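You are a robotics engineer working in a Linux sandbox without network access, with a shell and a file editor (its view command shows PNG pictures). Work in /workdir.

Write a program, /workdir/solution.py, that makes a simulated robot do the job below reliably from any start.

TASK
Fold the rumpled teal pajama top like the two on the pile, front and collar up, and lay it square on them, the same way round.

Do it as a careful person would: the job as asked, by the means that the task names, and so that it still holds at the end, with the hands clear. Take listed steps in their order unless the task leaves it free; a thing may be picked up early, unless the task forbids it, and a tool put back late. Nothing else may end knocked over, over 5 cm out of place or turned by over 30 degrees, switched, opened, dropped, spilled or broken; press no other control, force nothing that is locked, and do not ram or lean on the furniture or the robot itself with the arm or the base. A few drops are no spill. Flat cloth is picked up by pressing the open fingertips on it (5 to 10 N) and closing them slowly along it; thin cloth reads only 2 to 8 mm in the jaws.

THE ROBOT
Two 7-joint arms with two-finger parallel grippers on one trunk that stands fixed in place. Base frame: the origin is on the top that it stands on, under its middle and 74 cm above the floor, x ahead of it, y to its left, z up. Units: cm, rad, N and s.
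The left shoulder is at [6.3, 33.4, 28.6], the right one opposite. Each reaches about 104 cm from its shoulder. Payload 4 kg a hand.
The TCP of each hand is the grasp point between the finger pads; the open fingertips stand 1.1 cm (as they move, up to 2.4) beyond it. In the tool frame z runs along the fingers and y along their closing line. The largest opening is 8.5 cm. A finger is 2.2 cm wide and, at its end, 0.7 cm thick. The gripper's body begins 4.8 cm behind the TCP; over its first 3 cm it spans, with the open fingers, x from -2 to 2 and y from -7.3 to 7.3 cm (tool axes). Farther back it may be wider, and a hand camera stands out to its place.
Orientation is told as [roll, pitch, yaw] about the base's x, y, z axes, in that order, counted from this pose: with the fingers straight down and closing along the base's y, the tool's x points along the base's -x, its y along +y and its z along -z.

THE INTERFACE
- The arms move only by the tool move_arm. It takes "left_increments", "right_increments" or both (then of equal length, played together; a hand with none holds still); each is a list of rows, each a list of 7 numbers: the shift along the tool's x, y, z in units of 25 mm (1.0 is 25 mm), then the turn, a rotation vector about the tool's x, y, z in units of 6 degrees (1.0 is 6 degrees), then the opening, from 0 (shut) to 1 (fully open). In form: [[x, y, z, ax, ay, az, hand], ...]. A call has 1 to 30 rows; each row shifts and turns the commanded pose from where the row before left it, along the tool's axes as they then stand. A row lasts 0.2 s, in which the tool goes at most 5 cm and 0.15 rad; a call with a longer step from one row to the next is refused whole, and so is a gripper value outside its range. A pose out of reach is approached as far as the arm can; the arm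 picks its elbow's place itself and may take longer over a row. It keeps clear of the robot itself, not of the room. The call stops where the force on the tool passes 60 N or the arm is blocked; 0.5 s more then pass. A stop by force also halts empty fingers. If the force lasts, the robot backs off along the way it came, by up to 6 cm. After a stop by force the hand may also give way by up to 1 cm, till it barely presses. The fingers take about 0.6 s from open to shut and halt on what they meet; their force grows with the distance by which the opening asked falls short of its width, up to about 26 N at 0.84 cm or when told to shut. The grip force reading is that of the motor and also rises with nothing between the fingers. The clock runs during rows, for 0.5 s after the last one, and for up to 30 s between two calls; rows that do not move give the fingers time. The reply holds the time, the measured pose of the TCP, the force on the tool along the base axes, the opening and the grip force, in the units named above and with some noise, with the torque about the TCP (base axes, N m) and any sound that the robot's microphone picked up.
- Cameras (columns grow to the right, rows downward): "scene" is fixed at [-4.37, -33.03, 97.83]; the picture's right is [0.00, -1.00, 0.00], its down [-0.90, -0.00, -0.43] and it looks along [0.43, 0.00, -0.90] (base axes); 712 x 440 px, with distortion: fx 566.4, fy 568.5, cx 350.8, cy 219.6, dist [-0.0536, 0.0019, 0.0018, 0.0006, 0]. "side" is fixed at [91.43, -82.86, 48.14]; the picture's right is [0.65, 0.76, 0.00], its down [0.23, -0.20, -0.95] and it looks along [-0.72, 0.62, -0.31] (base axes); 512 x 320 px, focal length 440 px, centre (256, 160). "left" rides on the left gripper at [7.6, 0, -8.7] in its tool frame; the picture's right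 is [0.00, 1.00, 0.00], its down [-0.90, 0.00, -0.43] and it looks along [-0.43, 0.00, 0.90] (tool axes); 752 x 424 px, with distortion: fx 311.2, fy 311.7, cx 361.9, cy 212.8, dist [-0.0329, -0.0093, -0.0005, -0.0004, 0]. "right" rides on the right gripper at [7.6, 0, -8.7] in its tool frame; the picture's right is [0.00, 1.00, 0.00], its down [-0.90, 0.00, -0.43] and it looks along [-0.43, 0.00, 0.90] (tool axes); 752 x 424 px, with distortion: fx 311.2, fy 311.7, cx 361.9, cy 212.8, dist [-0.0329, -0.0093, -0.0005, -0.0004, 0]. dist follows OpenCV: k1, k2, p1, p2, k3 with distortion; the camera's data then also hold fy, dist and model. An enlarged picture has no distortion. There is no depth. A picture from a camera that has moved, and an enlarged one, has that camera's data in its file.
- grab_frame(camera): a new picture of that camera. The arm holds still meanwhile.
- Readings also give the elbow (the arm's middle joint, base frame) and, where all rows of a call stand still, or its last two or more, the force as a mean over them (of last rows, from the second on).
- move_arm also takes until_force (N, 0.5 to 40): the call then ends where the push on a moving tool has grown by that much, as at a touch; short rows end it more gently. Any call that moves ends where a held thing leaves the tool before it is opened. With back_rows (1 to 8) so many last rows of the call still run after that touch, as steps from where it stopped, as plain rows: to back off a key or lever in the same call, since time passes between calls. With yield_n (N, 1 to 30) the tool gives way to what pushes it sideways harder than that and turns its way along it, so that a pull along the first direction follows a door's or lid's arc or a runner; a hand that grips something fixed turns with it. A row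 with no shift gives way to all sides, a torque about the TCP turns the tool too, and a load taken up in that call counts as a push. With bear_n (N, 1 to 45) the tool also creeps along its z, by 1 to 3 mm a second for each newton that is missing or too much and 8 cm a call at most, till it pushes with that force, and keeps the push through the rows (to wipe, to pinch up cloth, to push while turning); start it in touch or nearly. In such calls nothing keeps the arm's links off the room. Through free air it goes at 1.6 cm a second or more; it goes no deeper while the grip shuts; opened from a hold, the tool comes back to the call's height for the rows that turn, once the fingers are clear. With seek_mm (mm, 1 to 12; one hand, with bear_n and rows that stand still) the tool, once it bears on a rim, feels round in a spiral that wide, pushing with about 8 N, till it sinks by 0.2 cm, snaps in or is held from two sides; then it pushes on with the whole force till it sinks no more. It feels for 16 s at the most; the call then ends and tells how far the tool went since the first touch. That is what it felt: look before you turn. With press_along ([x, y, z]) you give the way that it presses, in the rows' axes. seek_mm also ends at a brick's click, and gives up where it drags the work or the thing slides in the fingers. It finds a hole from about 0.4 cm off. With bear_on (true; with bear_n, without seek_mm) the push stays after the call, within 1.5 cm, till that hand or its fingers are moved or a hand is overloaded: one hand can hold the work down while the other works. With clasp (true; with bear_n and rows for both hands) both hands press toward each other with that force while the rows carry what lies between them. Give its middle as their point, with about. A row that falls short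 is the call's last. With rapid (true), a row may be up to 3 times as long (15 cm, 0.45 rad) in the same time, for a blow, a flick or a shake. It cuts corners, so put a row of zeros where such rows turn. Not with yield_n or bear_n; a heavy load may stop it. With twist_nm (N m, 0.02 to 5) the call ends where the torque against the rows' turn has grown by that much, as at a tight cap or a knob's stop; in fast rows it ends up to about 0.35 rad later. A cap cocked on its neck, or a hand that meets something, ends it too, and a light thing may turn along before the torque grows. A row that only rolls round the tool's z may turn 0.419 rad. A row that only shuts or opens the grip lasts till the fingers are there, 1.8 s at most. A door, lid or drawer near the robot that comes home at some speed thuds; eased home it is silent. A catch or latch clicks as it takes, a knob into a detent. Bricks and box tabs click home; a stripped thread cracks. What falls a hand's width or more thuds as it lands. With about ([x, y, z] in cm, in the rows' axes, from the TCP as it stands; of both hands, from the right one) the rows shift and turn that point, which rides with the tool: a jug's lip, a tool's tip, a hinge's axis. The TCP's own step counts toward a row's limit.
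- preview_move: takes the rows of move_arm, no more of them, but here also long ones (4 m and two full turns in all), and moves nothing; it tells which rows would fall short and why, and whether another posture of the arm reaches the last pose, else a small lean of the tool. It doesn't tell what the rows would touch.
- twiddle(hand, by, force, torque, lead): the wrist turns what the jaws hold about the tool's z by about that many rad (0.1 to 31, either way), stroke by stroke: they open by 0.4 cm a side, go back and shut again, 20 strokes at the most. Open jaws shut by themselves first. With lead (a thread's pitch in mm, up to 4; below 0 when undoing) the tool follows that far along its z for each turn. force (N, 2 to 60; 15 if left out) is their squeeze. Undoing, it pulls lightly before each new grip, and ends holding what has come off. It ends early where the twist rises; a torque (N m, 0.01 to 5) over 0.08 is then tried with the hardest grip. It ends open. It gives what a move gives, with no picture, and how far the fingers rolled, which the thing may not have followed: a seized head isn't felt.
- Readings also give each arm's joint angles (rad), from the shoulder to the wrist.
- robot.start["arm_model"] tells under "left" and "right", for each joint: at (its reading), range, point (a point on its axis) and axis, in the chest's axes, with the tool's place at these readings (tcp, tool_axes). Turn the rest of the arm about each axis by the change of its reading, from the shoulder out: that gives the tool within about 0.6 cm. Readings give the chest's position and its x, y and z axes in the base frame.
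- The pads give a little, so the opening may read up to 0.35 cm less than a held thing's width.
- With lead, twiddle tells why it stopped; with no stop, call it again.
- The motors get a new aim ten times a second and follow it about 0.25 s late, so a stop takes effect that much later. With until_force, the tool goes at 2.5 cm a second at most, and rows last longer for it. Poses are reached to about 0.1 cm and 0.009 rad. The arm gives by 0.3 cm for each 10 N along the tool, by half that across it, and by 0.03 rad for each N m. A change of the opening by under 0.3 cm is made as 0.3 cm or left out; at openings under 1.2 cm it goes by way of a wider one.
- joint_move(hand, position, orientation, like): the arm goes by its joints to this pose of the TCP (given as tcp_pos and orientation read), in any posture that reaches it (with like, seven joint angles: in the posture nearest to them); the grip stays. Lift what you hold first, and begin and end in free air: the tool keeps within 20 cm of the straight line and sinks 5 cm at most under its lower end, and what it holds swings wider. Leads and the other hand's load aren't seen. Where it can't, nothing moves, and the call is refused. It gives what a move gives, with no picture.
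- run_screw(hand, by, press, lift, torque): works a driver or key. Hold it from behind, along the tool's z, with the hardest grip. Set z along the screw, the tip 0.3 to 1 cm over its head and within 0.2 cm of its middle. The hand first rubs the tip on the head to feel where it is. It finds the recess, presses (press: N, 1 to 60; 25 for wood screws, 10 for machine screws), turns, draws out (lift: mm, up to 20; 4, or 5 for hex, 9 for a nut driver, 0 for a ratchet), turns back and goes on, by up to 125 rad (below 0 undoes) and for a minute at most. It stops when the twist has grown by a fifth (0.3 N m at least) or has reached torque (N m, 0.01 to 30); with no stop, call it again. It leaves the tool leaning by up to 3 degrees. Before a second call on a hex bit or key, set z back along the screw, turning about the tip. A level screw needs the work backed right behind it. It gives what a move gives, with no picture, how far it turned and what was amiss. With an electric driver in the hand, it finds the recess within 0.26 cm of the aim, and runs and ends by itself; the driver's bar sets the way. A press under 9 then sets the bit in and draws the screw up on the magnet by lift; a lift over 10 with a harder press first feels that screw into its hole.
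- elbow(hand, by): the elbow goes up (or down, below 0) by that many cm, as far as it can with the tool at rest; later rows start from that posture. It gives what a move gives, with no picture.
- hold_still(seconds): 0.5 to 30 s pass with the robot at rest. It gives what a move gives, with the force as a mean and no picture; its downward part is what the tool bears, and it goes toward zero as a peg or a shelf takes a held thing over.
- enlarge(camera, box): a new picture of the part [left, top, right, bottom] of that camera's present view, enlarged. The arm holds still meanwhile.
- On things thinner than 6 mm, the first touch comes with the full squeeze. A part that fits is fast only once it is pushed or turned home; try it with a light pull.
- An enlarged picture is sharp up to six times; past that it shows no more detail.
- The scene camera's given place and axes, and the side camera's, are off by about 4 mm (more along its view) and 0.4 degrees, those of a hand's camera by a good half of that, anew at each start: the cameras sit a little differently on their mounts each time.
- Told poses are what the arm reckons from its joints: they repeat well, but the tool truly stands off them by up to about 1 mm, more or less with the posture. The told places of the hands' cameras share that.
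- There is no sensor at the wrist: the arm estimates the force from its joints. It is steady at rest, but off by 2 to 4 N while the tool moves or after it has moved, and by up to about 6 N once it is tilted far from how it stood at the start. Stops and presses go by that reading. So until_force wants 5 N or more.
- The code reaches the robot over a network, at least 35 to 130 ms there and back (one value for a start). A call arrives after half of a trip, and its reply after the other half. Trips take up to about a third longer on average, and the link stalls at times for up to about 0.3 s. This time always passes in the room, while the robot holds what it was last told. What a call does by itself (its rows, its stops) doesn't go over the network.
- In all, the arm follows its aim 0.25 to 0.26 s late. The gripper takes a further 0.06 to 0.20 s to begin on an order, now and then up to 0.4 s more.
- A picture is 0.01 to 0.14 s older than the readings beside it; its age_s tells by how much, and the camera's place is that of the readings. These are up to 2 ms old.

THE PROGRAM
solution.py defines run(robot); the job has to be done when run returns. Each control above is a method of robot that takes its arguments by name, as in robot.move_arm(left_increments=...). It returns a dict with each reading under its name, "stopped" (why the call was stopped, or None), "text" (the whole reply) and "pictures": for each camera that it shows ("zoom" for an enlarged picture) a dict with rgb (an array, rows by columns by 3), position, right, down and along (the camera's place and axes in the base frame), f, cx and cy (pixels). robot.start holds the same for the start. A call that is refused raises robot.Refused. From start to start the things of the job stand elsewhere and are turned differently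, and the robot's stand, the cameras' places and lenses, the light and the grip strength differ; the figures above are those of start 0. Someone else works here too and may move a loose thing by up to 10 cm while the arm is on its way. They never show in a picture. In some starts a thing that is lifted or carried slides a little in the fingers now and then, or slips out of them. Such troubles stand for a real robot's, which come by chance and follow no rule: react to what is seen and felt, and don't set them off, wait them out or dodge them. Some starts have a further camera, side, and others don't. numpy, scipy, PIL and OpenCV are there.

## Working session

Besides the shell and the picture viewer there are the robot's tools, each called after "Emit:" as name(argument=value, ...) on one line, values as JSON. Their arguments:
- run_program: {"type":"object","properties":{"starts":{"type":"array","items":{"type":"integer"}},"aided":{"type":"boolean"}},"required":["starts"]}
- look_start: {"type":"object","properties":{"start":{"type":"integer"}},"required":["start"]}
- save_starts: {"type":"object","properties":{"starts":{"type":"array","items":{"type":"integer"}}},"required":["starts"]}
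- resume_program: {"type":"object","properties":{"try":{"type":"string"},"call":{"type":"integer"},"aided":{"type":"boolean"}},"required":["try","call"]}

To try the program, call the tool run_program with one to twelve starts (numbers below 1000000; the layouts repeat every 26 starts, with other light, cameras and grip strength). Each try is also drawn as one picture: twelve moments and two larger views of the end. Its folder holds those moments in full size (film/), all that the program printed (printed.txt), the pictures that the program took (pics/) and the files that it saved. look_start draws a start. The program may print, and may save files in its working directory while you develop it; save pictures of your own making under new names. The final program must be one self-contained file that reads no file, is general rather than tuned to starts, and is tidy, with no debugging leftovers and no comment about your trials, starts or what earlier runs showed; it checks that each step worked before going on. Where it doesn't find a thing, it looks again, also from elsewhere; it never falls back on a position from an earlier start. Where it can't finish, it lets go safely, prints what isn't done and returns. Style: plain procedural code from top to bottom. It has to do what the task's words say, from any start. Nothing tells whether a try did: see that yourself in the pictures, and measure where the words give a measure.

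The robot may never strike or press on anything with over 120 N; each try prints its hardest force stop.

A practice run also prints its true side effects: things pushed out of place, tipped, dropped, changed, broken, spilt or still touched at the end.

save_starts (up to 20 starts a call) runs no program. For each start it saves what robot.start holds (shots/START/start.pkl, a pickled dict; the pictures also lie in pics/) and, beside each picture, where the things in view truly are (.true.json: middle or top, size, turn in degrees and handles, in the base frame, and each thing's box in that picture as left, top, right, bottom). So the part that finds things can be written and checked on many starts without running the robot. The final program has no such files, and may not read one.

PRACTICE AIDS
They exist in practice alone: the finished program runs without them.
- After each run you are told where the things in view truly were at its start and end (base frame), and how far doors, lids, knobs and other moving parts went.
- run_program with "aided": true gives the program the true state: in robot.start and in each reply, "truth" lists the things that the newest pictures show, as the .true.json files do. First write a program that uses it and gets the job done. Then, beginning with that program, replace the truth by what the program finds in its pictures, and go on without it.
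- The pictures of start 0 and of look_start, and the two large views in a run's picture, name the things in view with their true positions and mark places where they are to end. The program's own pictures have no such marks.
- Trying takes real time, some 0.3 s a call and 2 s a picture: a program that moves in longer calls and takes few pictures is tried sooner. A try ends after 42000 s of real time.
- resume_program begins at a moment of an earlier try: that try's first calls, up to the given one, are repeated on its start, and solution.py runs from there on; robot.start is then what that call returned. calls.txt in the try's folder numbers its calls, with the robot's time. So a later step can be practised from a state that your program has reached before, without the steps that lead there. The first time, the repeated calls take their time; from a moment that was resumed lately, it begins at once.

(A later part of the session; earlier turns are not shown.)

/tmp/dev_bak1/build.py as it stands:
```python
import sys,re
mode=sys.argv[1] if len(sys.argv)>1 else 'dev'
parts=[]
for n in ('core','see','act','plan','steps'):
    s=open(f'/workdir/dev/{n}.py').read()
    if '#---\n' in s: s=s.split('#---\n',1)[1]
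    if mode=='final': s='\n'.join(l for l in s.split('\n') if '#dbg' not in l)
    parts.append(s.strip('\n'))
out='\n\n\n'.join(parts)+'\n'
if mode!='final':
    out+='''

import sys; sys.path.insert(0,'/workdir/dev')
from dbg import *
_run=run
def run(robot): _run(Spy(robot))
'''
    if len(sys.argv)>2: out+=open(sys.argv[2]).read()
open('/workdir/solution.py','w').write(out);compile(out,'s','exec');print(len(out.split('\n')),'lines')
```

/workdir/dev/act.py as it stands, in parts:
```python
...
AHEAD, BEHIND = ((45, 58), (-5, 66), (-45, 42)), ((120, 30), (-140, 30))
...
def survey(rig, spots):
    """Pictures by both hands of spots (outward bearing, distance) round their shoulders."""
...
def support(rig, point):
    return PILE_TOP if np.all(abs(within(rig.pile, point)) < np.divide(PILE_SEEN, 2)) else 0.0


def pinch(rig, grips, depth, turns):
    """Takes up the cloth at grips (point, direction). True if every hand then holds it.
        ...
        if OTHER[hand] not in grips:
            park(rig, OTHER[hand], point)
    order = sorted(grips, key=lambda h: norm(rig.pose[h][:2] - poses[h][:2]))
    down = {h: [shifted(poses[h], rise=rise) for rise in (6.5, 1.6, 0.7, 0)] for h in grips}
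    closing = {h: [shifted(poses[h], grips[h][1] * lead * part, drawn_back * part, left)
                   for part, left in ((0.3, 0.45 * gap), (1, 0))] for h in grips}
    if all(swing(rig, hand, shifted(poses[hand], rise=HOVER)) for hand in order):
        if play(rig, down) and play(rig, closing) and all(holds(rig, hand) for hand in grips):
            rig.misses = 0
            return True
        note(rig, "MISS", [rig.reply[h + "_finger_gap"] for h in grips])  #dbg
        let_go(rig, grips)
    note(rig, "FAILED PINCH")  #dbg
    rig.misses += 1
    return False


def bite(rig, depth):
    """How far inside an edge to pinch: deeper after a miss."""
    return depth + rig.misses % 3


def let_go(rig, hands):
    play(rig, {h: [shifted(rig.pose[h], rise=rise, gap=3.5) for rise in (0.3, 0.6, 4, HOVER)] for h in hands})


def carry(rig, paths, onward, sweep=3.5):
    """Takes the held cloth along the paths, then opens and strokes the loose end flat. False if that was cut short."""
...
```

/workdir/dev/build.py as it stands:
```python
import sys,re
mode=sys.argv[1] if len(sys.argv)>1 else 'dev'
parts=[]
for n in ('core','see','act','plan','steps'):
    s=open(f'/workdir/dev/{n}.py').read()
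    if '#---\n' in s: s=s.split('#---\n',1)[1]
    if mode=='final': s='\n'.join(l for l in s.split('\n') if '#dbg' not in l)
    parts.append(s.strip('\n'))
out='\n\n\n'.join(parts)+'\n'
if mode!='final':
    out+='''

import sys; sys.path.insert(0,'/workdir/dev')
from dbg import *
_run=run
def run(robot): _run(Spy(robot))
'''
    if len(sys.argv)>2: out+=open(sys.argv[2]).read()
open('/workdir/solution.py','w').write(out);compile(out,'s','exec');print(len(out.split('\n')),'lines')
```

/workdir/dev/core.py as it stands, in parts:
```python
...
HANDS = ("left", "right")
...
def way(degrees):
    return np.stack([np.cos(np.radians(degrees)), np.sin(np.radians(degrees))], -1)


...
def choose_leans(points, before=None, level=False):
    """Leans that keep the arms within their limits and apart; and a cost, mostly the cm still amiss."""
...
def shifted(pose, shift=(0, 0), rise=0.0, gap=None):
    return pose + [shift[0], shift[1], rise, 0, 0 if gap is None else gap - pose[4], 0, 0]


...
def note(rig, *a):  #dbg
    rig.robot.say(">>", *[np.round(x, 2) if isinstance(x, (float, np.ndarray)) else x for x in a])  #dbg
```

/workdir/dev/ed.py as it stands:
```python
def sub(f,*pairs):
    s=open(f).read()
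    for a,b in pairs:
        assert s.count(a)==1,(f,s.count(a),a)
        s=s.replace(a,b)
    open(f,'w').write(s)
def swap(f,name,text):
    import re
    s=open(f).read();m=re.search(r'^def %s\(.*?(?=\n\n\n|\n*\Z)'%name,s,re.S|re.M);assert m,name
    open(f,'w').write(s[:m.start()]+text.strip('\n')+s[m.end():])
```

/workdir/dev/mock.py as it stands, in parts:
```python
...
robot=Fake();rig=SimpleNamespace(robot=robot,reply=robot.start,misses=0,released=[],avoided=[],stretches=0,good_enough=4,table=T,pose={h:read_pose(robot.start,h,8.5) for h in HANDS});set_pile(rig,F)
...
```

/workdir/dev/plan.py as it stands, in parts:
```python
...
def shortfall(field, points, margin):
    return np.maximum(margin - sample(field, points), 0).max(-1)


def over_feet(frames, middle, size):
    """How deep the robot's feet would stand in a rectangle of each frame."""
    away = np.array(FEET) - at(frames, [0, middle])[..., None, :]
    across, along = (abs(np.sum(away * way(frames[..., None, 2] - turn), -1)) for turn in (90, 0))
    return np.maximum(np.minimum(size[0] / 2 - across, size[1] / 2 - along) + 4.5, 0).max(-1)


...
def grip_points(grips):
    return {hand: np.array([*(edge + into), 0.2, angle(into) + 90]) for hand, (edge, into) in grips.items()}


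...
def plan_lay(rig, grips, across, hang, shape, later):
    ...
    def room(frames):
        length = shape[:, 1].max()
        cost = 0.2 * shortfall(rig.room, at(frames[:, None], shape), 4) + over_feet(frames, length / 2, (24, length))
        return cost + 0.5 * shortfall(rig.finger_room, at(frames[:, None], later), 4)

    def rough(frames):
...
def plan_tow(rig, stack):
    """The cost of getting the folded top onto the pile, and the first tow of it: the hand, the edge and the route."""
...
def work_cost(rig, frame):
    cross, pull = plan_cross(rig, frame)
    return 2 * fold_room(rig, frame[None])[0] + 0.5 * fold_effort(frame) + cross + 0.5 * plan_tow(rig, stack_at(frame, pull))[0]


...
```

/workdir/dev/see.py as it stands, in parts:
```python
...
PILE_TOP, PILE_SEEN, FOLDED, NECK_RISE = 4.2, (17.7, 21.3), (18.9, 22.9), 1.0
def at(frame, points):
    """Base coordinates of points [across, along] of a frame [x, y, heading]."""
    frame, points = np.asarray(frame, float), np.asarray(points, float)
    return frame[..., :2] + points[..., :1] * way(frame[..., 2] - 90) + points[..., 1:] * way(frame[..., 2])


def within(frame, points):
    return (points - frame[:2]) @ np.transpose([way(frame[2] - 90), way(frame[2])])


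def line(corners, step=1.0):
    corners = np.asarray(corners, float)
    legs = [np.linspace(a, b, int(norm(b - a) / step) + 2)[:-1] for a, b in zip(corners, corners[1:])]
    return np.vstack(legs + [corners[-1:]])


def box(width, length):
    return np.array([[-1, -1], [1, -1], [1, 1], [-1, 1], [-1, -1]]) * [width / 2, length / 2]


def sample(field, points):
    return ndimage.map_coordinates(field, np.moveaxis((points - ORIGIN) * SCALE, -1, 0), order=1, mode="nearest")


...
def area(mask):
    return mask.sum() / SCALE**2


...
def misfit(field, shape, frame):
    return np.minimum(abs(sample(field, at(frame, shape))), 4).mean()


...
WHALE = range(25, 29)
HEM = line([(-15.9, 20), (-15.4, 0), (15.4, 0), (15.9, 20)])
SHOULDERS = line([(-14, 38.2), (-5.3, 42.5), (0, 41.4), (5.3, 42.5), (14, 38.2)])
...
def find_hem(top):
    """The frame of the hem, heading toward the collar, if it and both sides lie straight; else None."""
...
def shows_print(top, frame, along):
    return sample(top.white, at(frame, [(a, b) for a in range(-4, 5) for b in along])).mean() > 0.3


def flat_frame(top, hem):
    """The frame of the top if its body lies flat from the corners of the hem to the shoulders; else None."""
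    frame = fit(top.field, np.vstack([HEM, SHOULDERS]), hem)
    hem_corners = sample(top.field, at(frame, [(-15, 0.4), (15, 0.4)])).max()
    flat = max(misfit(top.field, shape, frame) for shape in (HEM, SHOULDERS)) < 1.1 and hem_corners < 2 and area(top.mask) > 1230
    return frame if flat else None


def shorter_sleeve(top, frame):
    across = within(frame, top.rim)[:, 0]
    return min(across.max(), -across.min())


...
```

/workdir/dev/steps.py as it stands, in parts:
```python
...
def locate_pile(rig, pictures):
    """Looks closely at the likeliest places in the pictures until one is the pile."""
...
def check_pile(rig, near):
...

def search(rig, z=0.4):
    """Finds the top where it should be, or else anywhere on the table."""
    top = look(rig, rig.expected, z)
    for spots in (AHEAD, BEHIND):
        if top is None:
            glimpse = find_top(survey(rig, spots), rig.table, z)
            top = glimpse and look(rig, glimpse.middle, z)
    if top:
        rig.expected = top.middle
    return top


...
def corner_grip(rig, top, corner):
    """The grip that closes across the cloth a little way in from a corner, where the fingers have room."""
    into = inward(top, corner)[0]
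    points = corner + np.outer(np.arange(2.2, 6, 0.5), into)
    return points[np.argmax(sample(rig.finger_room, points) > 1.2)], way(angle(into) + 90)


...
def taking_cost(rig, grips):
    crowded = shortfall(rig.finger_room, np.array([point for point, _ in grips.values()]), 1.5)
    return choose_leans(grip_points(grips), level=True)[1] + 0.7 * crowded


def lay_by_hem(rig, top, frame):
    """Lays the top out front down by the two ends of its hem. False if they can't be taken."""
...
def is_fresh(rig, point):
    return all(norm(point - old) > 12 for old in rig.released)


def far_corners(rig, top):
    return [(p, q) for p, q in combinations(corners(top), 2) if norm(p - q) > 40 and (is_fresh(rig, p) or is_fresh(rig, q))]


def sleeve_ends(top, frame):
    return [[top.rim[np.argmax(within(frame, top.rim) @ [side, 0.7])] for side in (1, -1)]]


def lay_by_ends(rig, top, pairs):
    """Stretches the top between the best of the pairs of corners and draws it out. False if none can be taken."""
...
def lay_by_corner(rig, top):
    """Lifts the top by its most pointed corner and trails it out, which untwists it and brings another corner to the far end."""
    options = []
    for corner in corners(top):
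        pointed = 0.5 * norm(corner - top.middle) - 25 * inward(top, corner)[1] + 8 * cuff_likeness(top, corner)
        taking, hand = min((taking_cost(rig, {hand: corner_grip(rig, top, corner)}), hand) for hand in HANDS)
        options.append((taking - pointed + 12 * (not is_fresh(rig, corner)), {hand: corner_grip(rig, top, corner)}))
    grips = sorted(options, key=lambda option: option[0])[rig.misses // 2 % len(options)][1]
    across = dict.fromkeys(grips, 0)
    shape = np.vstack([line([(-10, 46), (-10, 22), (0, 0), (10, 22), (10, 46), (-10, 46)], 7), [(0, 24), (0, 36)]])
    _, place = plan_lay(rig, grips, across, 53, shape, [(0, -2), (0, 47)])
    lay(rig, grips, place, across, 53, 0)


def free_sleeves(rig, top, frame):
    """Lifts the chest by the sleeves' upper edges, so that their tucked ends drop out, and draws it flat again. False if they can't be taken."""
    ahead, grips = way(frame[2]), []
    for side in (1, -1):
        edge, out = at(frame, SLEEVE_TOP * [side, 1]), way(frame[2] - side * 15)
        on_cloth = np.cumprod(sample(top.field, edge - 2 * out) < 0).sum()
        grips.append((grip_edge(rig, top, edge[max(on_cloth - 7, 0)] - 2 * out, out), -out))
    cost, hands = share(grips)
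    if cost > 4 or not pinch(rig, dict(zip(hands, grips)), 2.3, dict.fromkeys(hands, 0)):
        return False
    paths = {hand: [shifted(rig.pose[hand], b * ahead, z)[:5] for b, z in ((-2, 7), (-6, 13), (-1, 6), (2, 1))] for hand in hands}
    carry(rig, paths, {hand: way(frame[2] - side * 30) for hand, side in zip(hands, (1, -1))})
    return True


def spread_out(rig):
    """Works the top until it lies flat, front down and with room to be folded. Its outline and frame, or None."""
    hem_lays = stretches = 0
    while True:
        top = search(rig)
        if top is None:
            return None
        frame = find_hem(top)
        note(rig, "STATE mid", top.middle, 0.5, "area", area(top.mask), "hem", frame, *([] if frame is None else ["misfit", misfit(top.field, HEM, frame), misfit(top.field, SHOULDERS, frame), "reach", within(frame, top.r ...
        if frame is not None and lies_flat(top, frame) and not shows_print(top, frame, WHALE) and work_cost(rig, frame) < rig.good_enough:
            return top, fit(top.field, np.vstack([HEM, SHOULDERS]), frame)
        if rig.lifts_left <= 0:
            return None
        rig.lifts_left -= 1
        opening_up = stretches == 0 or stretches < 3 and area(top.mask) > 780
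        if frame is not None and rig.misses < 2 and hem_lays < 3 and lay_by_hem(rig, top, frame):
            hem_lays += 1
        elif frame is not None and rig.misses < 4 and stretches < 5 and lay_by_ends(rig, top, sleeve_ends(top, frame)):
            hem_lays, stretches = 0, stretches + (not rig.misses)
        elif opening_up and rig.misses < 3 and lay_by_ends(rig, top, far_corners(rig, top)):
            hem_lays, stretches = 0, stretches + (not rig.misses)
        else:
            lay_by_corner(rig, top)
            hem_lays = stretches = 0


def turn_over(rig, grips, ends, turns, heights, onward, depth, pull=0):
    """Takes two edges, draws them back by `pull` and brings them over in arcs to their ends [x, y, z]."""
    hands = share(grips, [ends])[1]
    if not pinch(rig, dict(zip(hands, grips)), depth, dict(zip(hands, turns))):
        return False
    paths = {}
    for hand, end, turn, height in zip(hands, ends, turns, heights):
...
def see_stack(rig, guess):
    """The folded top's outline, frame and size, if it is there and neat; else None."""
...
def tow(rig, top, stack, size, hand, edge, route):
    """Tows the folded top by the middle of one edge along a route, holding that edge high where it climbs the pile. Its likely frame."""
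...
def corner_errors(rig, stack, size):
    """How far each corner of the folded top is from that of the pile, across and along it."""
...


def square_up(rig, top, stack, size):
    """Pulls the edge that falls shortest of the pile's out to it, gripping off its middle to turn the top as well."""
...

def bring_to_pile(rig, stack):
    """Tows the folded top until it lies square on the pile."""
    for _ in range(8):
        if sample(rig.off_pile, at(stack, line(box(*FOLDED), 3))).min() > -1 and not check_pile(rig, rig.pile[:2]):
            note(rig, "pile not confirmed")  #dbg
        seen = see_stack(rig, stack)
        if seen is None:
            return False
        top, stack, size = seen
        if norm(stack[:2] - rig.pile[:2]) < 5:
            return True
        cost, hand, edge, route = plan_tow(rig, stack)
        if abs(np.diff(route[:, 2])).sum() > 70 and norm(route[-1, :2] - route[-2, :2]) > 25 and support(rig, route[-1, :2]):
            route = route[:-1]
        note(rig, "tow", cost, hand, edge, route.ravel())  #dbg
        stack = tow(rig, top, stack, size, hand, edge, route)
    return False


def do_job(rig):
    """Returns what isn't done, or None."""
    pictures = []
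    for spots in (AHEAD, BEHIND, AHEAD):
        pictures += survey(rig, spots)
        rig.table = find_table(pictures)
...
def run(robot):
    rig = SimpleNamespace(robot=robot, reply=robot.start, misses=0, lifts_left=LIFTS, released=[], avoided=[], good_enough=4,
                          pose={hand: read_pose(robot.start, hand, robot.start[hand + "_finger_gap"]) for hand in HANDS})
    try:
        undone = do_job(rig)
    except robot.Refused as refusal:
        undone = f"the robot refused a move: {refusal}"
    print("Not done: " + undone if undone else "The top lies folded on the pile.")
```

```bash
cd /workdir/dev; cat dbg.py mock.py ed.py t15.py notes.sh res.sh xh.py seq.py pst.py acts.py
```

```text
import time,pickle,os
import numpy as np
from types import SimpleNamespace
np.set_printoptions(suppress=True,linewidth=200)
class Spy:
    """wraps the robot, logs calls"""
    def __init__(s,robot):
        s._r=robot;s.log=open('log.txt','a');s.start=robot.start;s.Refused=robot.Refused;s.truth=robot.start.get('truth');s.t=robot.start.get('time',0) or 0;s.n=0;s.k=0;s.pile=None;s.seen(robot.start)
    def say(s,*a): print(*a,file=s.log,flush=True)
    def seen(s,r):
        s.truth=r.get('truth') or s.truth
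        for t in s.truth or []:
            if t['name'].startswith('folded') and t['centre'][2]>2: s.pile=t
    def shirt(s):
        for t in s.truth or []:
            if t['name'].startswith('teal'): return t
    def __getattr__(s,name):
        f=getattr(s._r,name)
        def g(**kw):
            t=time.time()
            try: r=f(**kw)
            except s.Refused as e: s.say('REFUSED',name,e);raise
            s.seen(r)
            if name=='preview_move': return r
            s.k+=1
            if name in('grab_frame','enlarge'):
                s.n+=1;c=list(r['pictures'].values())[0];T=s.shirt();pickle.dump((c,T),open(f"p{s.n:02d}_{kw['camera']}.pkl",'wb'))
                s.say(f"#{s.k} pic p{s.n:02d} {kw['camera']}",*([T['own_corners'],'neck',T['neck'],'open',T['lies_open'],'top',T['top_z']] if T else []));return r
            hs=[h for h in('left','right') if h+'_increments' in kw or kw.get('hand')==h]
            n=len(kw.get(hs[0]+'_increments',[])) if hs else 0
            s.say(f"#{s.k} {name} t={r['time']:.1f} (+{r['time']-s.t:.1f}, {n} rows) real {time.time()-t:.0f}s",r['stopped'] or '');s.t=r['time']
            for h in hs: s.say('    ',h[0],r[h+'_tcp_pos'],np.degrees(r[h+'_orientation']).round(),'F',r[h+'_force'],'gap',r[h+'_finger_gap'],r[h+'_grasp_force'],'q',np.round(r[h+'_joint angles'],1))
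            for l in r['text'].split('\n'):
                if not l.startswith(('left_','right_','time','chest')) and 'joints allow a turn' not in l: s.say('     !',l[:250])
            return r
        return g
def startno(): return int(os.getcwd().split('start')[-1].split('_')[0])
import pickle,glob,time
import steps
from steps import *
np.set_printoptions(suppress=True,linewidth=200,precision=1)
class Fake:
    class Refused(Exception): pass
    pile=None
    def __init__(s):
        s.P={'left':np.array([30,40,35.]),'right':np.array([30,-40,35.])};s.R={h:DOWN.copy() for h in HANDS};s.g={h:8.5 for h in HANDS};s.start=s.reply();s.rows=0
    def say(s,*a): print(*a)
    def reply(s):
        r={'stopped':None,'text':''}
        for h in HANDS: r.update({h+'_tcp_pos':s.P[h],h+'_orientation':Rotation.from_matrix(s.R[h]@DOWN).as_euler('xyz'),h+'_finger_gap':max(s.g[h],.4),h+'_grasp_force':20,h+'_joint angles':[0]*7})
        return r
    def joint_move(s,hand,position,orientation,like): s.P[hand]=np.array(position);s.R[hand]=Rotation.from_euler('xyz',orientation).as_matrix()@DOWN;return s.reply()
    def move_arm(s,**k):
        for n,rows in k.items():
            h=n.split('_')[0];assert len(rows)<=30
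            for r in rows:
                assert norm(r[:3])*2.5<=5 and norm(r[3:6])*6<=8.6,r
                s.P[h]=s.P[h]+s.R[h]@r[:3]*2.5;s.R[h]=s.R[h]@Rotation.from_rotvec(np.array(r[3:6])*6,degrees=True).as_matrix();s.g[h]=r[6]*8.5
        s.rows+=len(rows);return s.reply()
T,F=pickle.load(open('/workdir/dev/worlds.pkl','rb'))[1]
robot=Fake();rig=SimpleNamespace(robot=robot,reply=robot.start,misses=0,released=[],avoided=[],stretches=0,good_enough=4,table=T,pose={h:read_pose(robot.start,h,8.5) for h in HANDS});set_pile(rig,F)
def top_of(f,z=.4): return find_top([pickle.load(open(glob.glob('/workdir/runs/'+f)[0],'rb'))[0]],T,z)
def timed(name,f,*a):
    t=time.time();robot.rows=0;r=f(rig,*a);print('==',name,r,'%.1fs'%(time.time()-t),robot.rows,'rows');return r
if __name__=='__main__':
    timed('corner',lay_by_corner,top_of('017_start1/p06*') or top_of('017_start1/p05*'))
    rig.released=[];t=top_of('009_start1/p01*');timed('ends',lay_by_ends,t,far_corners(rig,t))
    t=top_of('009_start18/p02*');timed('hem',lay_by_hem,t,find_hem(t));timed('sleeves',lay_by_ends,t,sleeve_ends(t,find_hem(t)))
    t=top_of('010_start18/p03*');fr=find_hem(t)
    for s in (1,-1): timed('side',fold_side,t,fr,s)
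    for p in (0,8): timed('cross',fold_across,t,fr,p);print(within(fr,rig.pose['left'][:2]))
    steps.look=lambda *a:top_of('015_start18/p02*',1.5)
    t,S,size=see_stack(rig,stack_at(fr,0));c,h,e,route=plan_tow(rig,S);timed('tow',tow,t,S,size,h,e,route);print(F,within(F,rig.pose[h][:2]))
    robot.grab_frame=lambda camera:{'pictures':{camera:None}};timed('snap',snap,np.array([-14,-7.]));print(rig.pose)
def sub(f,*pairs):
    s=open(f).read()
    for a,b in pairs:
        assert s.count(a)==1,(f,s.count(a),a)
        s=s.replace(a,b)
    open(f,'w').write(s)
def swap(f,name,text):
    import re
    s=open(f).read();m=re.search(r'^def %s\(.*?(?=\n\n\n|\n*\Z)'%name,s,re.S|re.M);assert m,name
    open(f,'w').write(s[:m.start()]+text.strip('\n')+s[m.end():])
from tw import *
import time,sys
from multiprocessing import Pool
np.set_printoptions(suppress=True,linewidth=200,precision=1)
def one(k):
    rig=world(k);im=canvas(rig,k);out=[]
    def draw(P,c,w=1,closed=True): cv2.polylines(im,[px(P)],closed,c,w)
    grips={'left':(np.array([28,10.]),np.array([1.,0])),'right':(np.array([28,-32.]),np.array([1.,0]))}
    shape=np.vstack([line(box(44,4),8),line(box(30,32),8)+[0,17],[(0,12),(0,22)]])
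    for s in (1,-1):
        t=time.time();ac={'left':-s*22,'right':s*22};c,f=plan_lay(rig,grips,ac,41,shape,[(-HEM_GRIP,33),(HEM_GRIP,33)])
        out.append((k,'stretch',s,'%.1f'%c,f,'effort %.1f rough %.1f later %.1f'%(lay_effort(grips,f,ac,41),lay_cost(rig,f[None],ac,41)[0],share([(at(f,[a,33]),-way(f[2])) for a in (-13.6,13.6)])[0]),'%.0fs'%(time.time()-t)))
        draw(at(f,[(-22,0),(22,0),(15,5),(15,33),(-15,33),(-15,5)]),(0,160,0) if s==1 else (200,0,0))
    shape=np.vstack([line([(-10,46),(-10,22),(0,0),(10,22),(10,46),(-10,46)],7),[(0,24),(0,36)]])
    for h in HANDS:
        g={h:(np.array([28,-10.]),np.array([1.,0]))};c,f=plan_lay(rig,g,{h:0},53,shape,[(0,-2),(0,47)]);out.append((k,'corner',h,'%.1f'%c,f,'effort %.1f'%lay_effort(g,f,{h:0},53)))
        cv2.arrowedLine(im,px(at(f,[0,47])),px(f[:2]),(0,0,0),1,tipLength=.05)
    grips={'left':(np.array([30,0.]),np.array([1.,0])),'right':(np.array([30,-27.]),np.array([1.,0]))}
    for s in (1,-1):
        t=time.time();ac={'left':-s*HEM_GRIP,'right':s*HEM_GRIP}
        c,fr=plan_work(rig,grips,ac);flat=np.array([*at(fr,[0,-2.3]),fr[2]]);cr=plan_cross(rig,flat);tw=plan_tow(rig,stack_at(flat,cr[1]))
        out.append((k,'work',s,'%.1f'%c,fr,'room %.1f fold %.1f lay %.1f tow %.1f'%(fold_room(rig,flat[None])[0],fold_effort(flat),lay_effort(grips,fr,ac,43),tw[0]),'cross %.1f %d'%cr,tw[1:3],'%.0fs'%(time.time()-t)))
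        draw(at(flat,np.vstack([HALF,np.multiply(HALF[::-1],[-1,1])])),(0,0,255) if s==1 else (255,0,255),2)
    return im,out
if __name__=='__main__':
    R=Pool(4).map(one,[int(a) for a in sys.argv[1:]])
    for _,o in R:
        for l in o: print(*l)
    import viz;cv2.imwrite('/tmp/a.jpg',viz.grid([r[0] for r in R],2 if len(R)<5 else 3))
#!/bin/bash
grep -E "${2:->>|REFUSED|!}" /workdir/runs/$1/log.txt | sed -E "s/\{'name'.*'centre': (\[[^]]*\]).*'yaw': ([-0-9.]*).*/pile \1 \2/; s/array//g; s/np.float64//g; s/([0-9]\.[0-9]{2})[0-9]+/\1/g; s/[()']//g; s/  +/ /g" | cut -c1-200
#!/bin/bash
python3 seq.py 4 400 30 "$@"; python3 addside.py "${@%%:*}"
for g in "$@"; do g=${g%%:*}; for d in /workdir/runs/${g/_/_start}; do ./notes.sh $(basename $d); grep pic $d/log.txt | sed -E 's/(#[0-9]+).*open(.*) top(.*)/\1\2\3/' | tr '\n' ' '; echo; done; done
def mkrig(robot,layout):
    spy=Spy(robot)
    T,F=pickle.load(open('/workdir/dev/worlds.pkl','rb'))[layout]
    rig=SimpleNamespace(robot=spy,reply=robot.start,misses=0,lifts_left=10,released=[],avoided=[],good_enough=4,table=T,pose={h:read_pose(robot.start,h,robot.start[h+"_finger_gap"]) for h in HANDS})
    set_pile(rig,F);return rig
def state(rig):
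    top=search(rig);frame=find_hem(top)
    note(rig,"STATE mid",top.middle,0.5,"area",area(top.mask),"hem",frame,*([] if frame is None else ["misfit",misfit(top.field,HEM,frame),misfit(top.field,SHOULDERS,frame),"reach",within(frame,top.rim)[:,0].min(),within(frame,top.rim)[:,0].max()]))
    return top,frame
def counter():
    n=int(open('/tmp/count').read());open('/tmp/count','w').write(str(n+1));return n
def side_pic(rig,name,p):
    hand=min(HANDS,key=lambda h:norm(SHOULDER[h][:2]-p[:2]))
    import viz
    if 'side' in CAM:
        u,v=viz.project(CAM['side'],np.array([*p[:2],4.]))
        cv2.imwrite(name+'.jpg',rig.robot._r.enlarge(camera='side',box=[int(np.clip(u-100,0,310)),int(np.clip(v-60,0,199)),int(np.clip(u+100,200,511)),int(np.clip(v+60,120,319))])['pictures']['zoom']['rgb'][...,::-1])
import sys,glob,pickle,re
from viz import *
# usage: seq.py ncols size half runglob[:kinds] : merged pictures that precede a STATE/FOLDED/STACK note
n=int(sys.argv[1]);W=int(sys.argv[2]);H0=float(sys.argv[3]);ims=[]
def merged(C,m,H,z):
    s=W/(2*H);X,Y=np.meshgrid(m[0]+H-np.arange(W)/s,m[1]+H-np.arange(W)/s,indexing='ij');P=np.stack([X,Y,0*X+z],-1);out=np.zeros((W,W,3),'u1');best=np.zeros((W,W))
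    for k,c in enumerate(C):
        u,v=project(c,P);x=(u-c['cx'])/c['f'];y=(v-c['cy'])/c['f']
        q=((u>0)&(u<750)&(v>0)&(v<422))*(1-k*.01+(y<np.interp(abs(x),[0.29,0.31,0.47,0.7],[0.6,0.12,0.12,0.4])))
        im=cv2.remap(c['rgb'],u.astype('f4'),v.astype('f4'),cv2.INTER_LINEAR);out[q>best]=im[q>best];best=np.maximum(best,q)
    return out
for g in sys.argv[4:]:
  g,_,kinds=g.partition(':');kinds=kinds or 'STATE|FOLDED|STACK|STRIP'
  for d in sorted(glob.glob('/workdir/runs/'+g.replace('_','_start'))):
    pics=[];miss=''
    for l in open(d+'/log.txt'):
        m=re.match(r'#(\d+) pic (p\d+) (\w+)',l)
        if m: pics.append(m)
        if l.startswith('>> MISS'): miss=' M'
        k=re.match(r'>> (%s)'%kinds,l)
        if k and pics:
            D=[pickle.load(open(f'{d}/{p[2]}_{p[3]}.pkl','rb')) for p in pics[-3:]];T=D[-1][1];H=H0*(.55 if k[1]=='STACK' else 1)
            v=re.search(r'mid \[ *([-\d.]+) +([-\d.]+) *\] ([\d.]+)',l);m=np.round([float(v[1]),float(v[2])]);z=float(v[3])
            s=W/(2*H);t=merged([x[0] for x in D],m,H,z)
            if T:
                for i,p in enumerate(T['own_corners']+[T['neck']]): cv2.circle(t,(int((m[1]+H-p[1])*s),int((m[0]+H-p[0])*s)),2,[(255,0,0),(255,0,0),(255,255,0),(255,255,0),(255,0,255)][i],-1)
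            cv2.putText(t,d.split('start')[1]+' #'+pics[-1][1]+' %d,%d'%tuple(m)+miss,(3,13),0,.45,(255,0,0),2 if W>250 else 1);ims.append(t);cur=(t,m,H,s)
        if l.startswith('>> lay') and 'STATE' in kinds and ims:
            t,m,H,s=cur
            for a,b in re.findall(r'array\(\[ *([-\d.]+) *, *([-\d.]+)',l): cv2.circle(t,(int((m[1]+H-float(b))*s),int((m[0]+H-float(a))*s)),6,(0,0,255),1)
        if l.startswith('>>'): pics=[];miss=miss if 'MISS' in l else ''
save('/tmp/a.jpg',grid(ims,n))
import re,glob,sys,numpy as np
from scipy.spatial.transform import Rotation as R
rows=[]
for g in sys.argv[1:]:
 for d in sorted(glob.glob(f'/workdir/runs/{g}_start*')):
    calls=[];kind=None
    for l in open(d+'/log.txt'):
        if l.startswith('>> lay'): kind={'43':'hem','41':'ends','53':'corner'}.get((re.search(r'(\d+) turn',l) or '  ')[1],'lay')
        if l.startswith('>> side'): kind='side'
        if l.startswith('>> FOLDED'): kind='cross'
        if l.startswith('>> tow'): kind='tow'
        m=re.match(r'#(\d+) (\w+).*?(\d+) rows',l)
        if m: calls.append(dict(n=int(m[1]),name=m[2],rows=int(m[3]),h={},kind=kind))
        m=re.match(r'\s+([lr]) (\[.*?\]) \[(.*?)\] F (\[.*?\]) gap ([-\d.]+) ([\d.]+)',l)
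        if m:
            ax=R.from_euler('xyz',[float(x) for x in m[3].split()],degrees=True).as_matrix()
            calls[-1]['h'][m[1]]=(eval(m[2]),np.degrees(np.arccos(min(1,ax[2,2]))),eval(m[4])[2],float(m[5]),float(m[6]))
    for a,b,c in zip(calls,calls[1:],calls[2:]):
        for h in b['h']:
            if b['name']=='move_arm' and h in a['h'] and a['h'][h][3]>2.5 and b['h'][h][3]<1.9 and b['rows']<=3:
                rows.append((d.split('start')[1],b['n'],b['kind'],h,b['h'][h][0],round(b['h'][h][1]),a['h'][h][2],b['h'][h][2],b['h'][h][3],b['h'][h][4],c['h'].get(h,[0]*5)[3:]))
for k in sorted(set(r[2] for r in rows)):
    rr=[r for r in rows if r[2]==k]
    print(k,[(lo,sum(lo<=r[5]<hi and r[8]<=.06 for r in rr),sum(lo<=r[5]<hi for r in rr)) for lo,hi in((0,5),(5,14),(14,28),(28,90))])
for r in rows:
    if r[8]<=.06 or r[9]<20: print(*r[:4],*r[5:])
import sys,glob,re
for g in sys.argv[1:]:
  for d in sorted(glob.glob(f'/workdir/runs/{g}_start*')):
    o=[]
    for l in open(d+'/log.txt'):
        if l.startswith('>> STATE'): o.append(' '+('H' if 'hem [' in l else '')+str(int(float(re.search(r'area ([\d.]+)',l)[1])//100))+('u' if 'print True' in l else ''))
        elif l.startswith('>> lay'): o.append({'43':'h','41':'e','53':'c'}.get(re.search(r'(\d+) turn',l)[1],'l'))
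        elif l.startswith('>> MISS'): o.append('M')
        elif l.startswith('>> FAILED'): o.append('F')
        elif l.startswith('>> CUT'): o.append('X')
        elif l.startswith(('>> side','>> cross','>> tow','>> nudge')): o.append(' '+l.split()[1])
    print(d.split('start')[1]+':'+''.join(o))
```

```bash
cd /workdir/dev; grep -n -A8 "def lies_flat" /tmp/dev_bak1/see.py; ls /workdir/runs | tr '\n' ' '; cat tw.py; python3 acts.py 023; ls /workdir/runs/023_start52 | head -50 | tr '\n' ' '
```

```text
003_start0 004_start1 004_start13 004_start3 004_start7 005_start0 005_start1 005_start15 005_start2 005_start24 005_start6 006_start1 006_start11 006_start13 006_start18 006_start21 006_start22 006_start27 006_start29 006_start3 006_start33 006_start7 006_start8 007_start11 008_start11 009_start1 009_start11 009_start13 009_start18 009_start21 009_start22 009_start27 009_start29 009_start3 009_start33 009_start7 009_start8 010_start18 011_start18 012_start18 013_start18 014_start18 015_start18 016_start18 017_start0 017_start1 017_start10 017_start14 017_start15 017_start2 017_start23 017_start24 017_start25 017_start4 017_start5 017_start6 018_start18 019_start18 020_start0 020_start1 020_start15 020_start4 021_start0 021_start1 021_start10 021_start14 021_start15 021_start2 021_start23 021_start24 021_start25 021_start4 021_start5 021_start6 022_start24 023_start52 023_start54 023_start55 023_start57 023_start58 023_start59 023_start64 023_start68 023_start69 023_start71 023_start75 023_start76 024_start52 025_start52 026_start52 027_start52 028_start52 029_start52 030_start52 031_start52 032_start52 033_start52 034_start52 035_start52 036_start52 037_start52 038_start52 039_start52 040_start52 041_start52 042_start52 import pickle
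from steps import *
W=pickle.load(open('worlds.pkl','rb'))
def world(k):
    T,F=W[k];rig=SimpleNamespace(table=T,avoided=[],released=[],misses=0);set_pile(rig,F);return rig
S=4
def px(p): p=np.asarray(p);return np.round(np.stack([(80-p[...,1])*S,(85-p[...,0])*S],-1)).astype(np.int32)
def canvas(rig,name):
    im=np.full((125*S,160*S,3),90,'u1');cv2.fillPoly(im,[px(outline(rig.table))],(190,215,235))
    for x in range(-40,90,20): cv2.line(im,px([x,80]),px([x,-80]),(150,150,150));cv2.putText(im,str(x),px([x,80]),0,.4,(0,0,0))
    for y in range(-80,90,20): cv2.line(im,px([85,y]),px([-40,y]),(150,150,150));cv2.putText(im,str(y),px([-38,y]),0,.4,(0,0,0))
    cv2.fillPoly(im,[px(at(rig.pile,box(*FOLDED)))],(60,140,255));cv2.line(im,px(rig.pile[:2]),px(at(rig.pile,[0,11])),(0,0,0),2)
    for f in FEET: cv2.circle(im,px(f),5*S,(40,40,40),-1)
    cv2.putText(im,str(name),(40,20),0,.6,(0,0,255),2);return im
if __name__=='__main__':
    ims=[canvas(world(k),k) for k in (2,14,5,24)];cv2.imwrite('/tmp/a.jpg',np.vstack([np.hstack(ims[:2]),np.hstack(ims[2:])]))
52: 3c 4c 5e 9e H10h H13 side side cross tow tow
54: 3c 4c 5eF 5eX 4c 5eX 5c 6eX 3cF 3cF 3c 6eX 3c 5
55: 3c 5c 6e H11uh H13 side side cross tow tow
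57: 3cX 3c 4c 5eX 4c 4eX 4c 5e 9eX 4c 5eX 4c 5eX 4
58: 3c 3c 3c 5e 9e H10h H13 side side cross towX tow
59: 3c 5e H7uh H9h 8e H10h H14uhX H13h H14e H11h H13uhX H13 side 10e 8e 6
64: 3c 5e 7e H7uhMF 7c 5e H10h H14 side side cross tow tow
68: 3c 4c 3c 5e 9e H10h H13 side side cross tow tow
69: 3c 6e 8e 10e 8c 6e 9e H10h H13uh H13h H13 side side cross 5c 4c 7e 9
71: 3cX 5e 7c 5cX 5e H6ueMF H6ue 5c 5e 8e 8eX 4cMF 4eMF 4
75: 3c H6uh 7e 9e 7e H7hMF 6c 5e H7uh H13h H13 side side crossMF cross tow tow 5c 6e 7e 4
76: 3c 5c 5eX 3c 4c 7e 7c H6ue 5cX 5c 5c 5eX 4cMF 4
calls.txt film film.png log.txt p01_left.pkl p02_left.pkl p03_left.pkl p04_right.pkl p05_right.pkl p06_right.pkl p07_right.pkl p08_left.pkl p09_left.pkl p10_left.pkl p11_right.pkl p12_left.pkl p13_right.pkl p14_left.pkl p15_left.pkl p16_left.pkl p17_left.pkl p18_left.pkl p19_right.pkl p20_left.pkl p21_right.pkl p22_left.pkl p23_right.pkl p24_right.pkl p25_right.pkl pics printed.txt side.jpg solution.py 
```

```bash
cd /workdir/dev; cat > /tmp/e.py <<'EOF'
from ed import *
swap('steps.py','spread_out','''
def spread_out(rig):
    """Works the top until it lies flat, front down and with room to be folded. Its outline and frame, or None."""
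    hem_lays = stretches = tugs = 0
    while True:
        top = search(rig)
        if top is None:
            return None
        hem = find_hem(top)
        flat = None if hem is None else flat_frame(top, hem)
        placed = flat is not None and not shows_print(top, flat, WHALE) and work_cost(rig, flat) < rig.good_enough
        note(rig, "STATE mid", top.middle, 0.5, "area", area(top.mask), "hem", hem, *([] if hem is None else ["misfit", misfit(top.field, HEM, hem), misfit(top.field, SHOULDERS, hem), "reach", shorter_sleeve(top, hem), "print", shows_print(top, hem, WHALE), "flat", flat is not None, placed]))  #dbg
        if placed and shorter_sleeve(top, flat) > (18 if tugs else 20):
            return top, flat
        if rig.lifts_left <= 0:
            return None
        rig.lifts_left -= 1
        opening_up = stretches == 0 or stretches < 3 and area(top.mask) > 780
        if placed and tugs < 3 and rig.misses < 2 and free_sleeves(rig, top, flat):
            tugs += 1
        elif placed and shorter_sleeve(top, flat) > 18:
            return top, flat
        elif hem is not None and rig.misses < 2 and hem_lays < 3 and lay_by_hem(rig, top, hem):
            hem_lays, tugs = hem_lays + 1, 0
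        elif hem is not None and rig.misses < 4 and stretches < 5 and lay_by_ends(rig, top, sleeve_ends(top, hem)):
            hem_lays, stretches = 0, stretches + (not rig.misses)
        elif opening_up and rig.misses < 3 and lay_by_ends(rig, top, far_corners(rig, top)):
            hem_lays, stretches = 0, stretches + (not rig.misses)
        else:
            lay_by_corner(rig, top)
            hem_lays = stretches = 0
''')
sub('steps.py',
('''    if cost > 4 or not pinch(rig, dict(zip(hands, grips)), 2.3, dict.fromkeys(hands, 0)):
        return False
    paths = {hand: [shifted(rig.pose[hand], b * ahead, z)[:5] for b, z in ((-2, 7), (-6, 13), (-1, 6), (2, 1))] for hand in hands}
    carry(rig, paths, {hand: way(frame[2] - side * 30) for hand, side in zip(hands, (1, -1))})
    return True
''','''    if cost < 4 and pinch(rig, dict(zip(hands, grips)), bite(rig, 2.3), dict.fromkeys(hands, 0)):
        paths = {hand: [shifted(rig.pose[hand], b * ahead, z)[:5] for b, z in ((-2, 7), (-6, 13), (-1, 6), (2, 1))] for hand in hands}
        carry(rig, paths, {hand: way(frame[2] - side * 30) for hand, side in zip(hands, (1, -1))})
    return cost < 4
'''),
('''    return [[top.rim[np.argmax(within(frame, top.rim) @ [side, 0.7])] for side in (1, -1)]]
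''','''    p, q = (top.rim[np.argmax(within(frame, top.rim) @ [side, 0.7])] for side in (1, -1))
    return [(p, q)] if norm(p - q) > 20 else []
'''),
('''    crowded = shortfall(rig.finger_room, np.array([point for point, _ in grips.values()]), 1.5)
    return choose_leans(grip_points(grips), level=True)[1] + 0.7 * crowded
''','''    points = np.array([point for point, _ in grips.values()])
    return choose_leans(grip_points(grips), level=True)[1] + 0.7 * shortfall(rig.finger_room, points, 1.5)
'''),
('''        options.append((taking - pointed + 12 * (not is_fresh(rig, corner)), {hand: corner_grip(rig, top, corner)}))
    grips = sorted(options, key=lambda option: option[0])[rig.misses // 2 % len(options)][1]
''','''        tried = 12 * (not is_fresh(rig, corner)) + 4 * sum(norm(corner - point) < 7 for point in rig.missed) ** 2
        options.append((taking + max(taking - 2, 0) * 2 + tried - pointed, {hand: corner_grip(rig, top, corner)}))
    grips = min(options, key=lambda option: option[0])[1]
'''))
sub('act.py',('''            rig.misses = 0
            return True
''','''            rig.misses, rig.missed = 0, []
            return True
'''),('''    rig.misses += 1
''','''    rig.misses += 1
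    rig.missed += [point for point, _ in grips.values()]
'''))
swap('steps.py','bring_to_pile','''
def bring_to_pile(rig, stack):
    """Tows the folded top until it lies square on the pile."""
    pulls = 0
    for _ in range(10):
        if sample(rig.off_pile, at(stack, line(box(*FOLDED), 3))).min() > 0 and not support(rig, stack[:2]):
            follow_pile(rig)
        seen = see_stack(rig, stack)
        if seen is None:
            return False
        top, stack, size = seen
        error = abs(corner_errors(rig, stack, size)).max()
        note(rig, "error", error)  #dbg
        if error < (1.9, 2.1, 2.3, 2.5)[pulls]:
            return True
        if error < 5 and pulls < 3:
            square_up(rig, top, stack, size)
            pulls += 1
        else:
            cost, hand, edge, route = plan_tow(rig, stack)
            note(rig, "tow", cost, hand, edge, route.ravel())  #dbg
            stack, pulls = tow(rig, top, stack, size, hand, edge, route), 0
    return False
''')
sub('steps.py',('''def search(rig, z=0.4):''','''def follow_pile(rig):
    """Looks whether the pile is still in its place, and for its new one if it isn't."""
    return check_pile(rig, rig.pile[:2]) or locate_pile(rig, survey(rig, AHEAD))


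def search(rig, z=0.4):'''),
('''    try:
        undone = do_job(rig)
    except robot.Refused as refusal:
        undone = f"the robot refused a move: {refusal}"
''','''    try:
        undone = do_job(rig)
    except robot.Refused as refusal:
        undone = f"the robot refused a move ({refusal}), so the top is not on the pile"
        for hand in HANDS:
            let_go(rig, [hand])
'''),("misses=0, lifts_left","misses=0, missed=[], lifts_left"))
sub('plan.py',('''        cost = 0.2 * shortfall(rig.room, at(frames[:, None], shape), 4) + over_feet(frames, length / 2, (24, length))
        return cost + 0.5 * shortfall(rig.finger_room, at(frames[:, None], later), 4)
''','''        cloth = at(frames[:, None], shape)
        cost = 0.2 * shortfall(rig.room, cloth, 4) + 6 * len(grips) * np.mean(sample(rig.off_pile, cloth) < 1, 1)
        return cost + over_feet(frames, length / 2, (24, length)) + 0.5 * shortfall(rig.finger_room, at(frames[:, None], later), 4)
'''))
EOF
PYTHONPATH=. python3 /tmp/e.py; sed -i 's/released=\[\],misses=0/released=[],missed=[],misses=0/' tw.py; sed -i 's/misses=0,released/misses=0,missed=[],released/' mock.py; sed -i 's/misses=0,lifts/misses=0,missed=[],lifts/' xh.py;  time python3 t15.py 2 14 5 24
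```

```text
2 stretch 1 6.3 [20.4 -7.4 18.5 37. ] effort 0.2 rough 1.0 later 0.0 14s
2 stretch -1 11.8 [  40.8   16.  -114.5   45. ] effort 6.4 rough 1.4 later 0.0 15s
2 corner left 1.6 [ 10.8 -15.2  64.5  57. ] effort 0.3
2 corner right 1.1 [  9.   19.6 -64.5  57. ] effort 0.3
2 work 1 11.0 [  5.4  -5.  -43.   42. ] room 3.2 fold 1.6 lay 2.1 tow 2.9 cross 1.4 12 ('right', -90) 78s
2 work -1 12.7 [  5.4  -5.  -43.   42. ] room 3.2 fold 1.6 lay 5.5 tow 2.9 cross 1.4 12 ('right', -90) 76s
14 stretch 1 4.0 [ 13.2 -30.2  41.5  45. ] effort 2.8 rough 0.5 later 0.0 21s
14 stretch -1 3.4 [ 43.2 -30.2 131.5  37. ] effort 1.0 rough 1.3 later 0.1 15s
14 corner left 0.7 [ 12.  -12.8  63.   57. ] effort 0.3
14 corner right 0.5 [ 32.4 -33.8 110.   57. ] effort 0.5
14 work 1 4.4 [  7.8  -6.2 -41.5  42. ] room 0.6 fold 0.8 lay 1.3 tow 2.8 cross 0.8 8 ('right', -90) 79s
14 work -1 6.1 [  7.8  -6.2 -41.5  42. ] room 0.6 fold 0.8 lay 4.7 tow 2.8 cross 0.8 8 ('right', -90) 70s
5 stretch 1 0.8 [ 16.2 -29.   34.5  45. ] effort 0.2 rough 0.5 later 0.0 20s
5 stretch -1 0.8 [  41.4  -10.4 -141.5   37. ] effort 0.1 rough 0.6 later 0.1 13s
5 corner left 0.7 [  7.2 -18.8  55.5  57. ] effort 0.3
5 corner right 0.3 [ 25.2 -54.2  77.   57. ] effort 0.3
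5 work 1 3.6 [  6.6  -4.4 -33.   42. ] room 0.4 fold 0.7 lay 0.8 tow 2.4 cross 0.9 8 ('left', -90) 69s
5 work -1 4.2 [  34.2   12.4 -105.5   42. ] room 0.4 fold 0.5 lay 0.9 tow 2.8 cross 1.3 0 ('right', 180) 75s
24 stretch 1 4.9 [  4.2  -3.8 -13.   45. ] effort 1.8 rough 2.1 later 0.0 21s
24 stretch -1 5.1 [  46.2   -0.2 -177.    31. ] effort 0.0 rough 2.6 later 0.9 13s
24 corner left 1.0 [ 37.2 -33.2 114.5  49. ] effort 0.3
24 corner right 0.6 [  9.6  17.2 -61.5  57. ] effort 0.3
24 work 1 4.5 [  6.   -4.4 -35.5  42. ] room 0.6 fold 1.0 lay 0.8 tow 2.6 cross 1.1 8 ('right', -90) 75s
24 work -1 6.3 [  6.   -4.4 -35.5  42. ] room 0.6 fold 1.0 lay 4.5 tow 2.6 cross 1.1 8 ('right', -90) 74s
real	3m11.323s
user	6m6.245s
sys	0m0.972s
```

View /tmp/a.jpg

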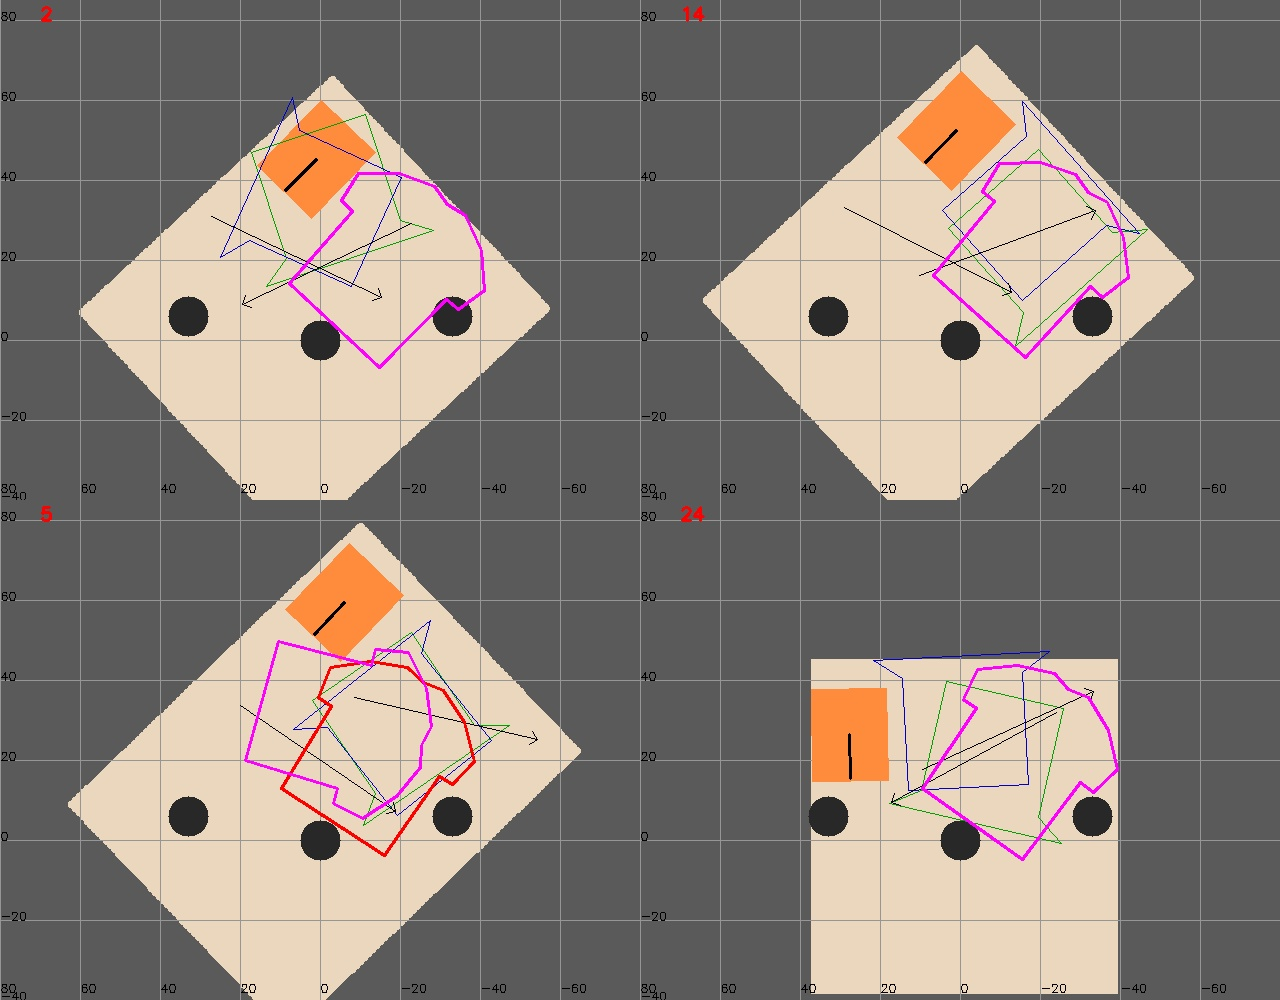

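```bash
cd /workdir/dev; time python3 mock.py 2>&1 | grep -E "==|Error|Traceback|line" ; python3 build.py final; python3 -m pyflakes /workdir/solution.py 2>&1 | head; head -12 /workdir/runs/023_start52/calls.txt | cut -c1-250; ls /workdir/runs/023_start52/pics | head
```

```text
== corner None 2.5s 55 rows
== ends True 6.0s 55 rows
== hem True 8.3s 49 rows
== sleeves True 5.4s 53 rows
== side True 0.1s 24 rows
== side True 0.1s 22 rows
== cross True 0.1s 29 rows
== cross True 0.1s 32 rows
== tow [ 84.2 -30.9 136. ] 0.0s 67 rows
== snap None 0.0s 2 rows
1228 lines
python3.13: No module named pyflakes
1 7.8 s joint_move
2 15.7 s joint_move
3 16.6 s joint_move
4 17.6 s move_arm
5 17.7 s grab_frame
6 21.2 s joint_move
7 22.4 s move_arm
8 22.5 s grab_frame
9 25.4 s joint_move
10 26.4 s move_arm
11 26.5 s grab_frame
12 30.8 s joint_move
000_left.json
000_left.png
000_right.json
000_right.png
000_scene.json
000_scene.png
000_side.json
000_side.png
007_left.json
007_left.png
real	0m24.060s
user	0m36.765s
sys	0m0.702s
```

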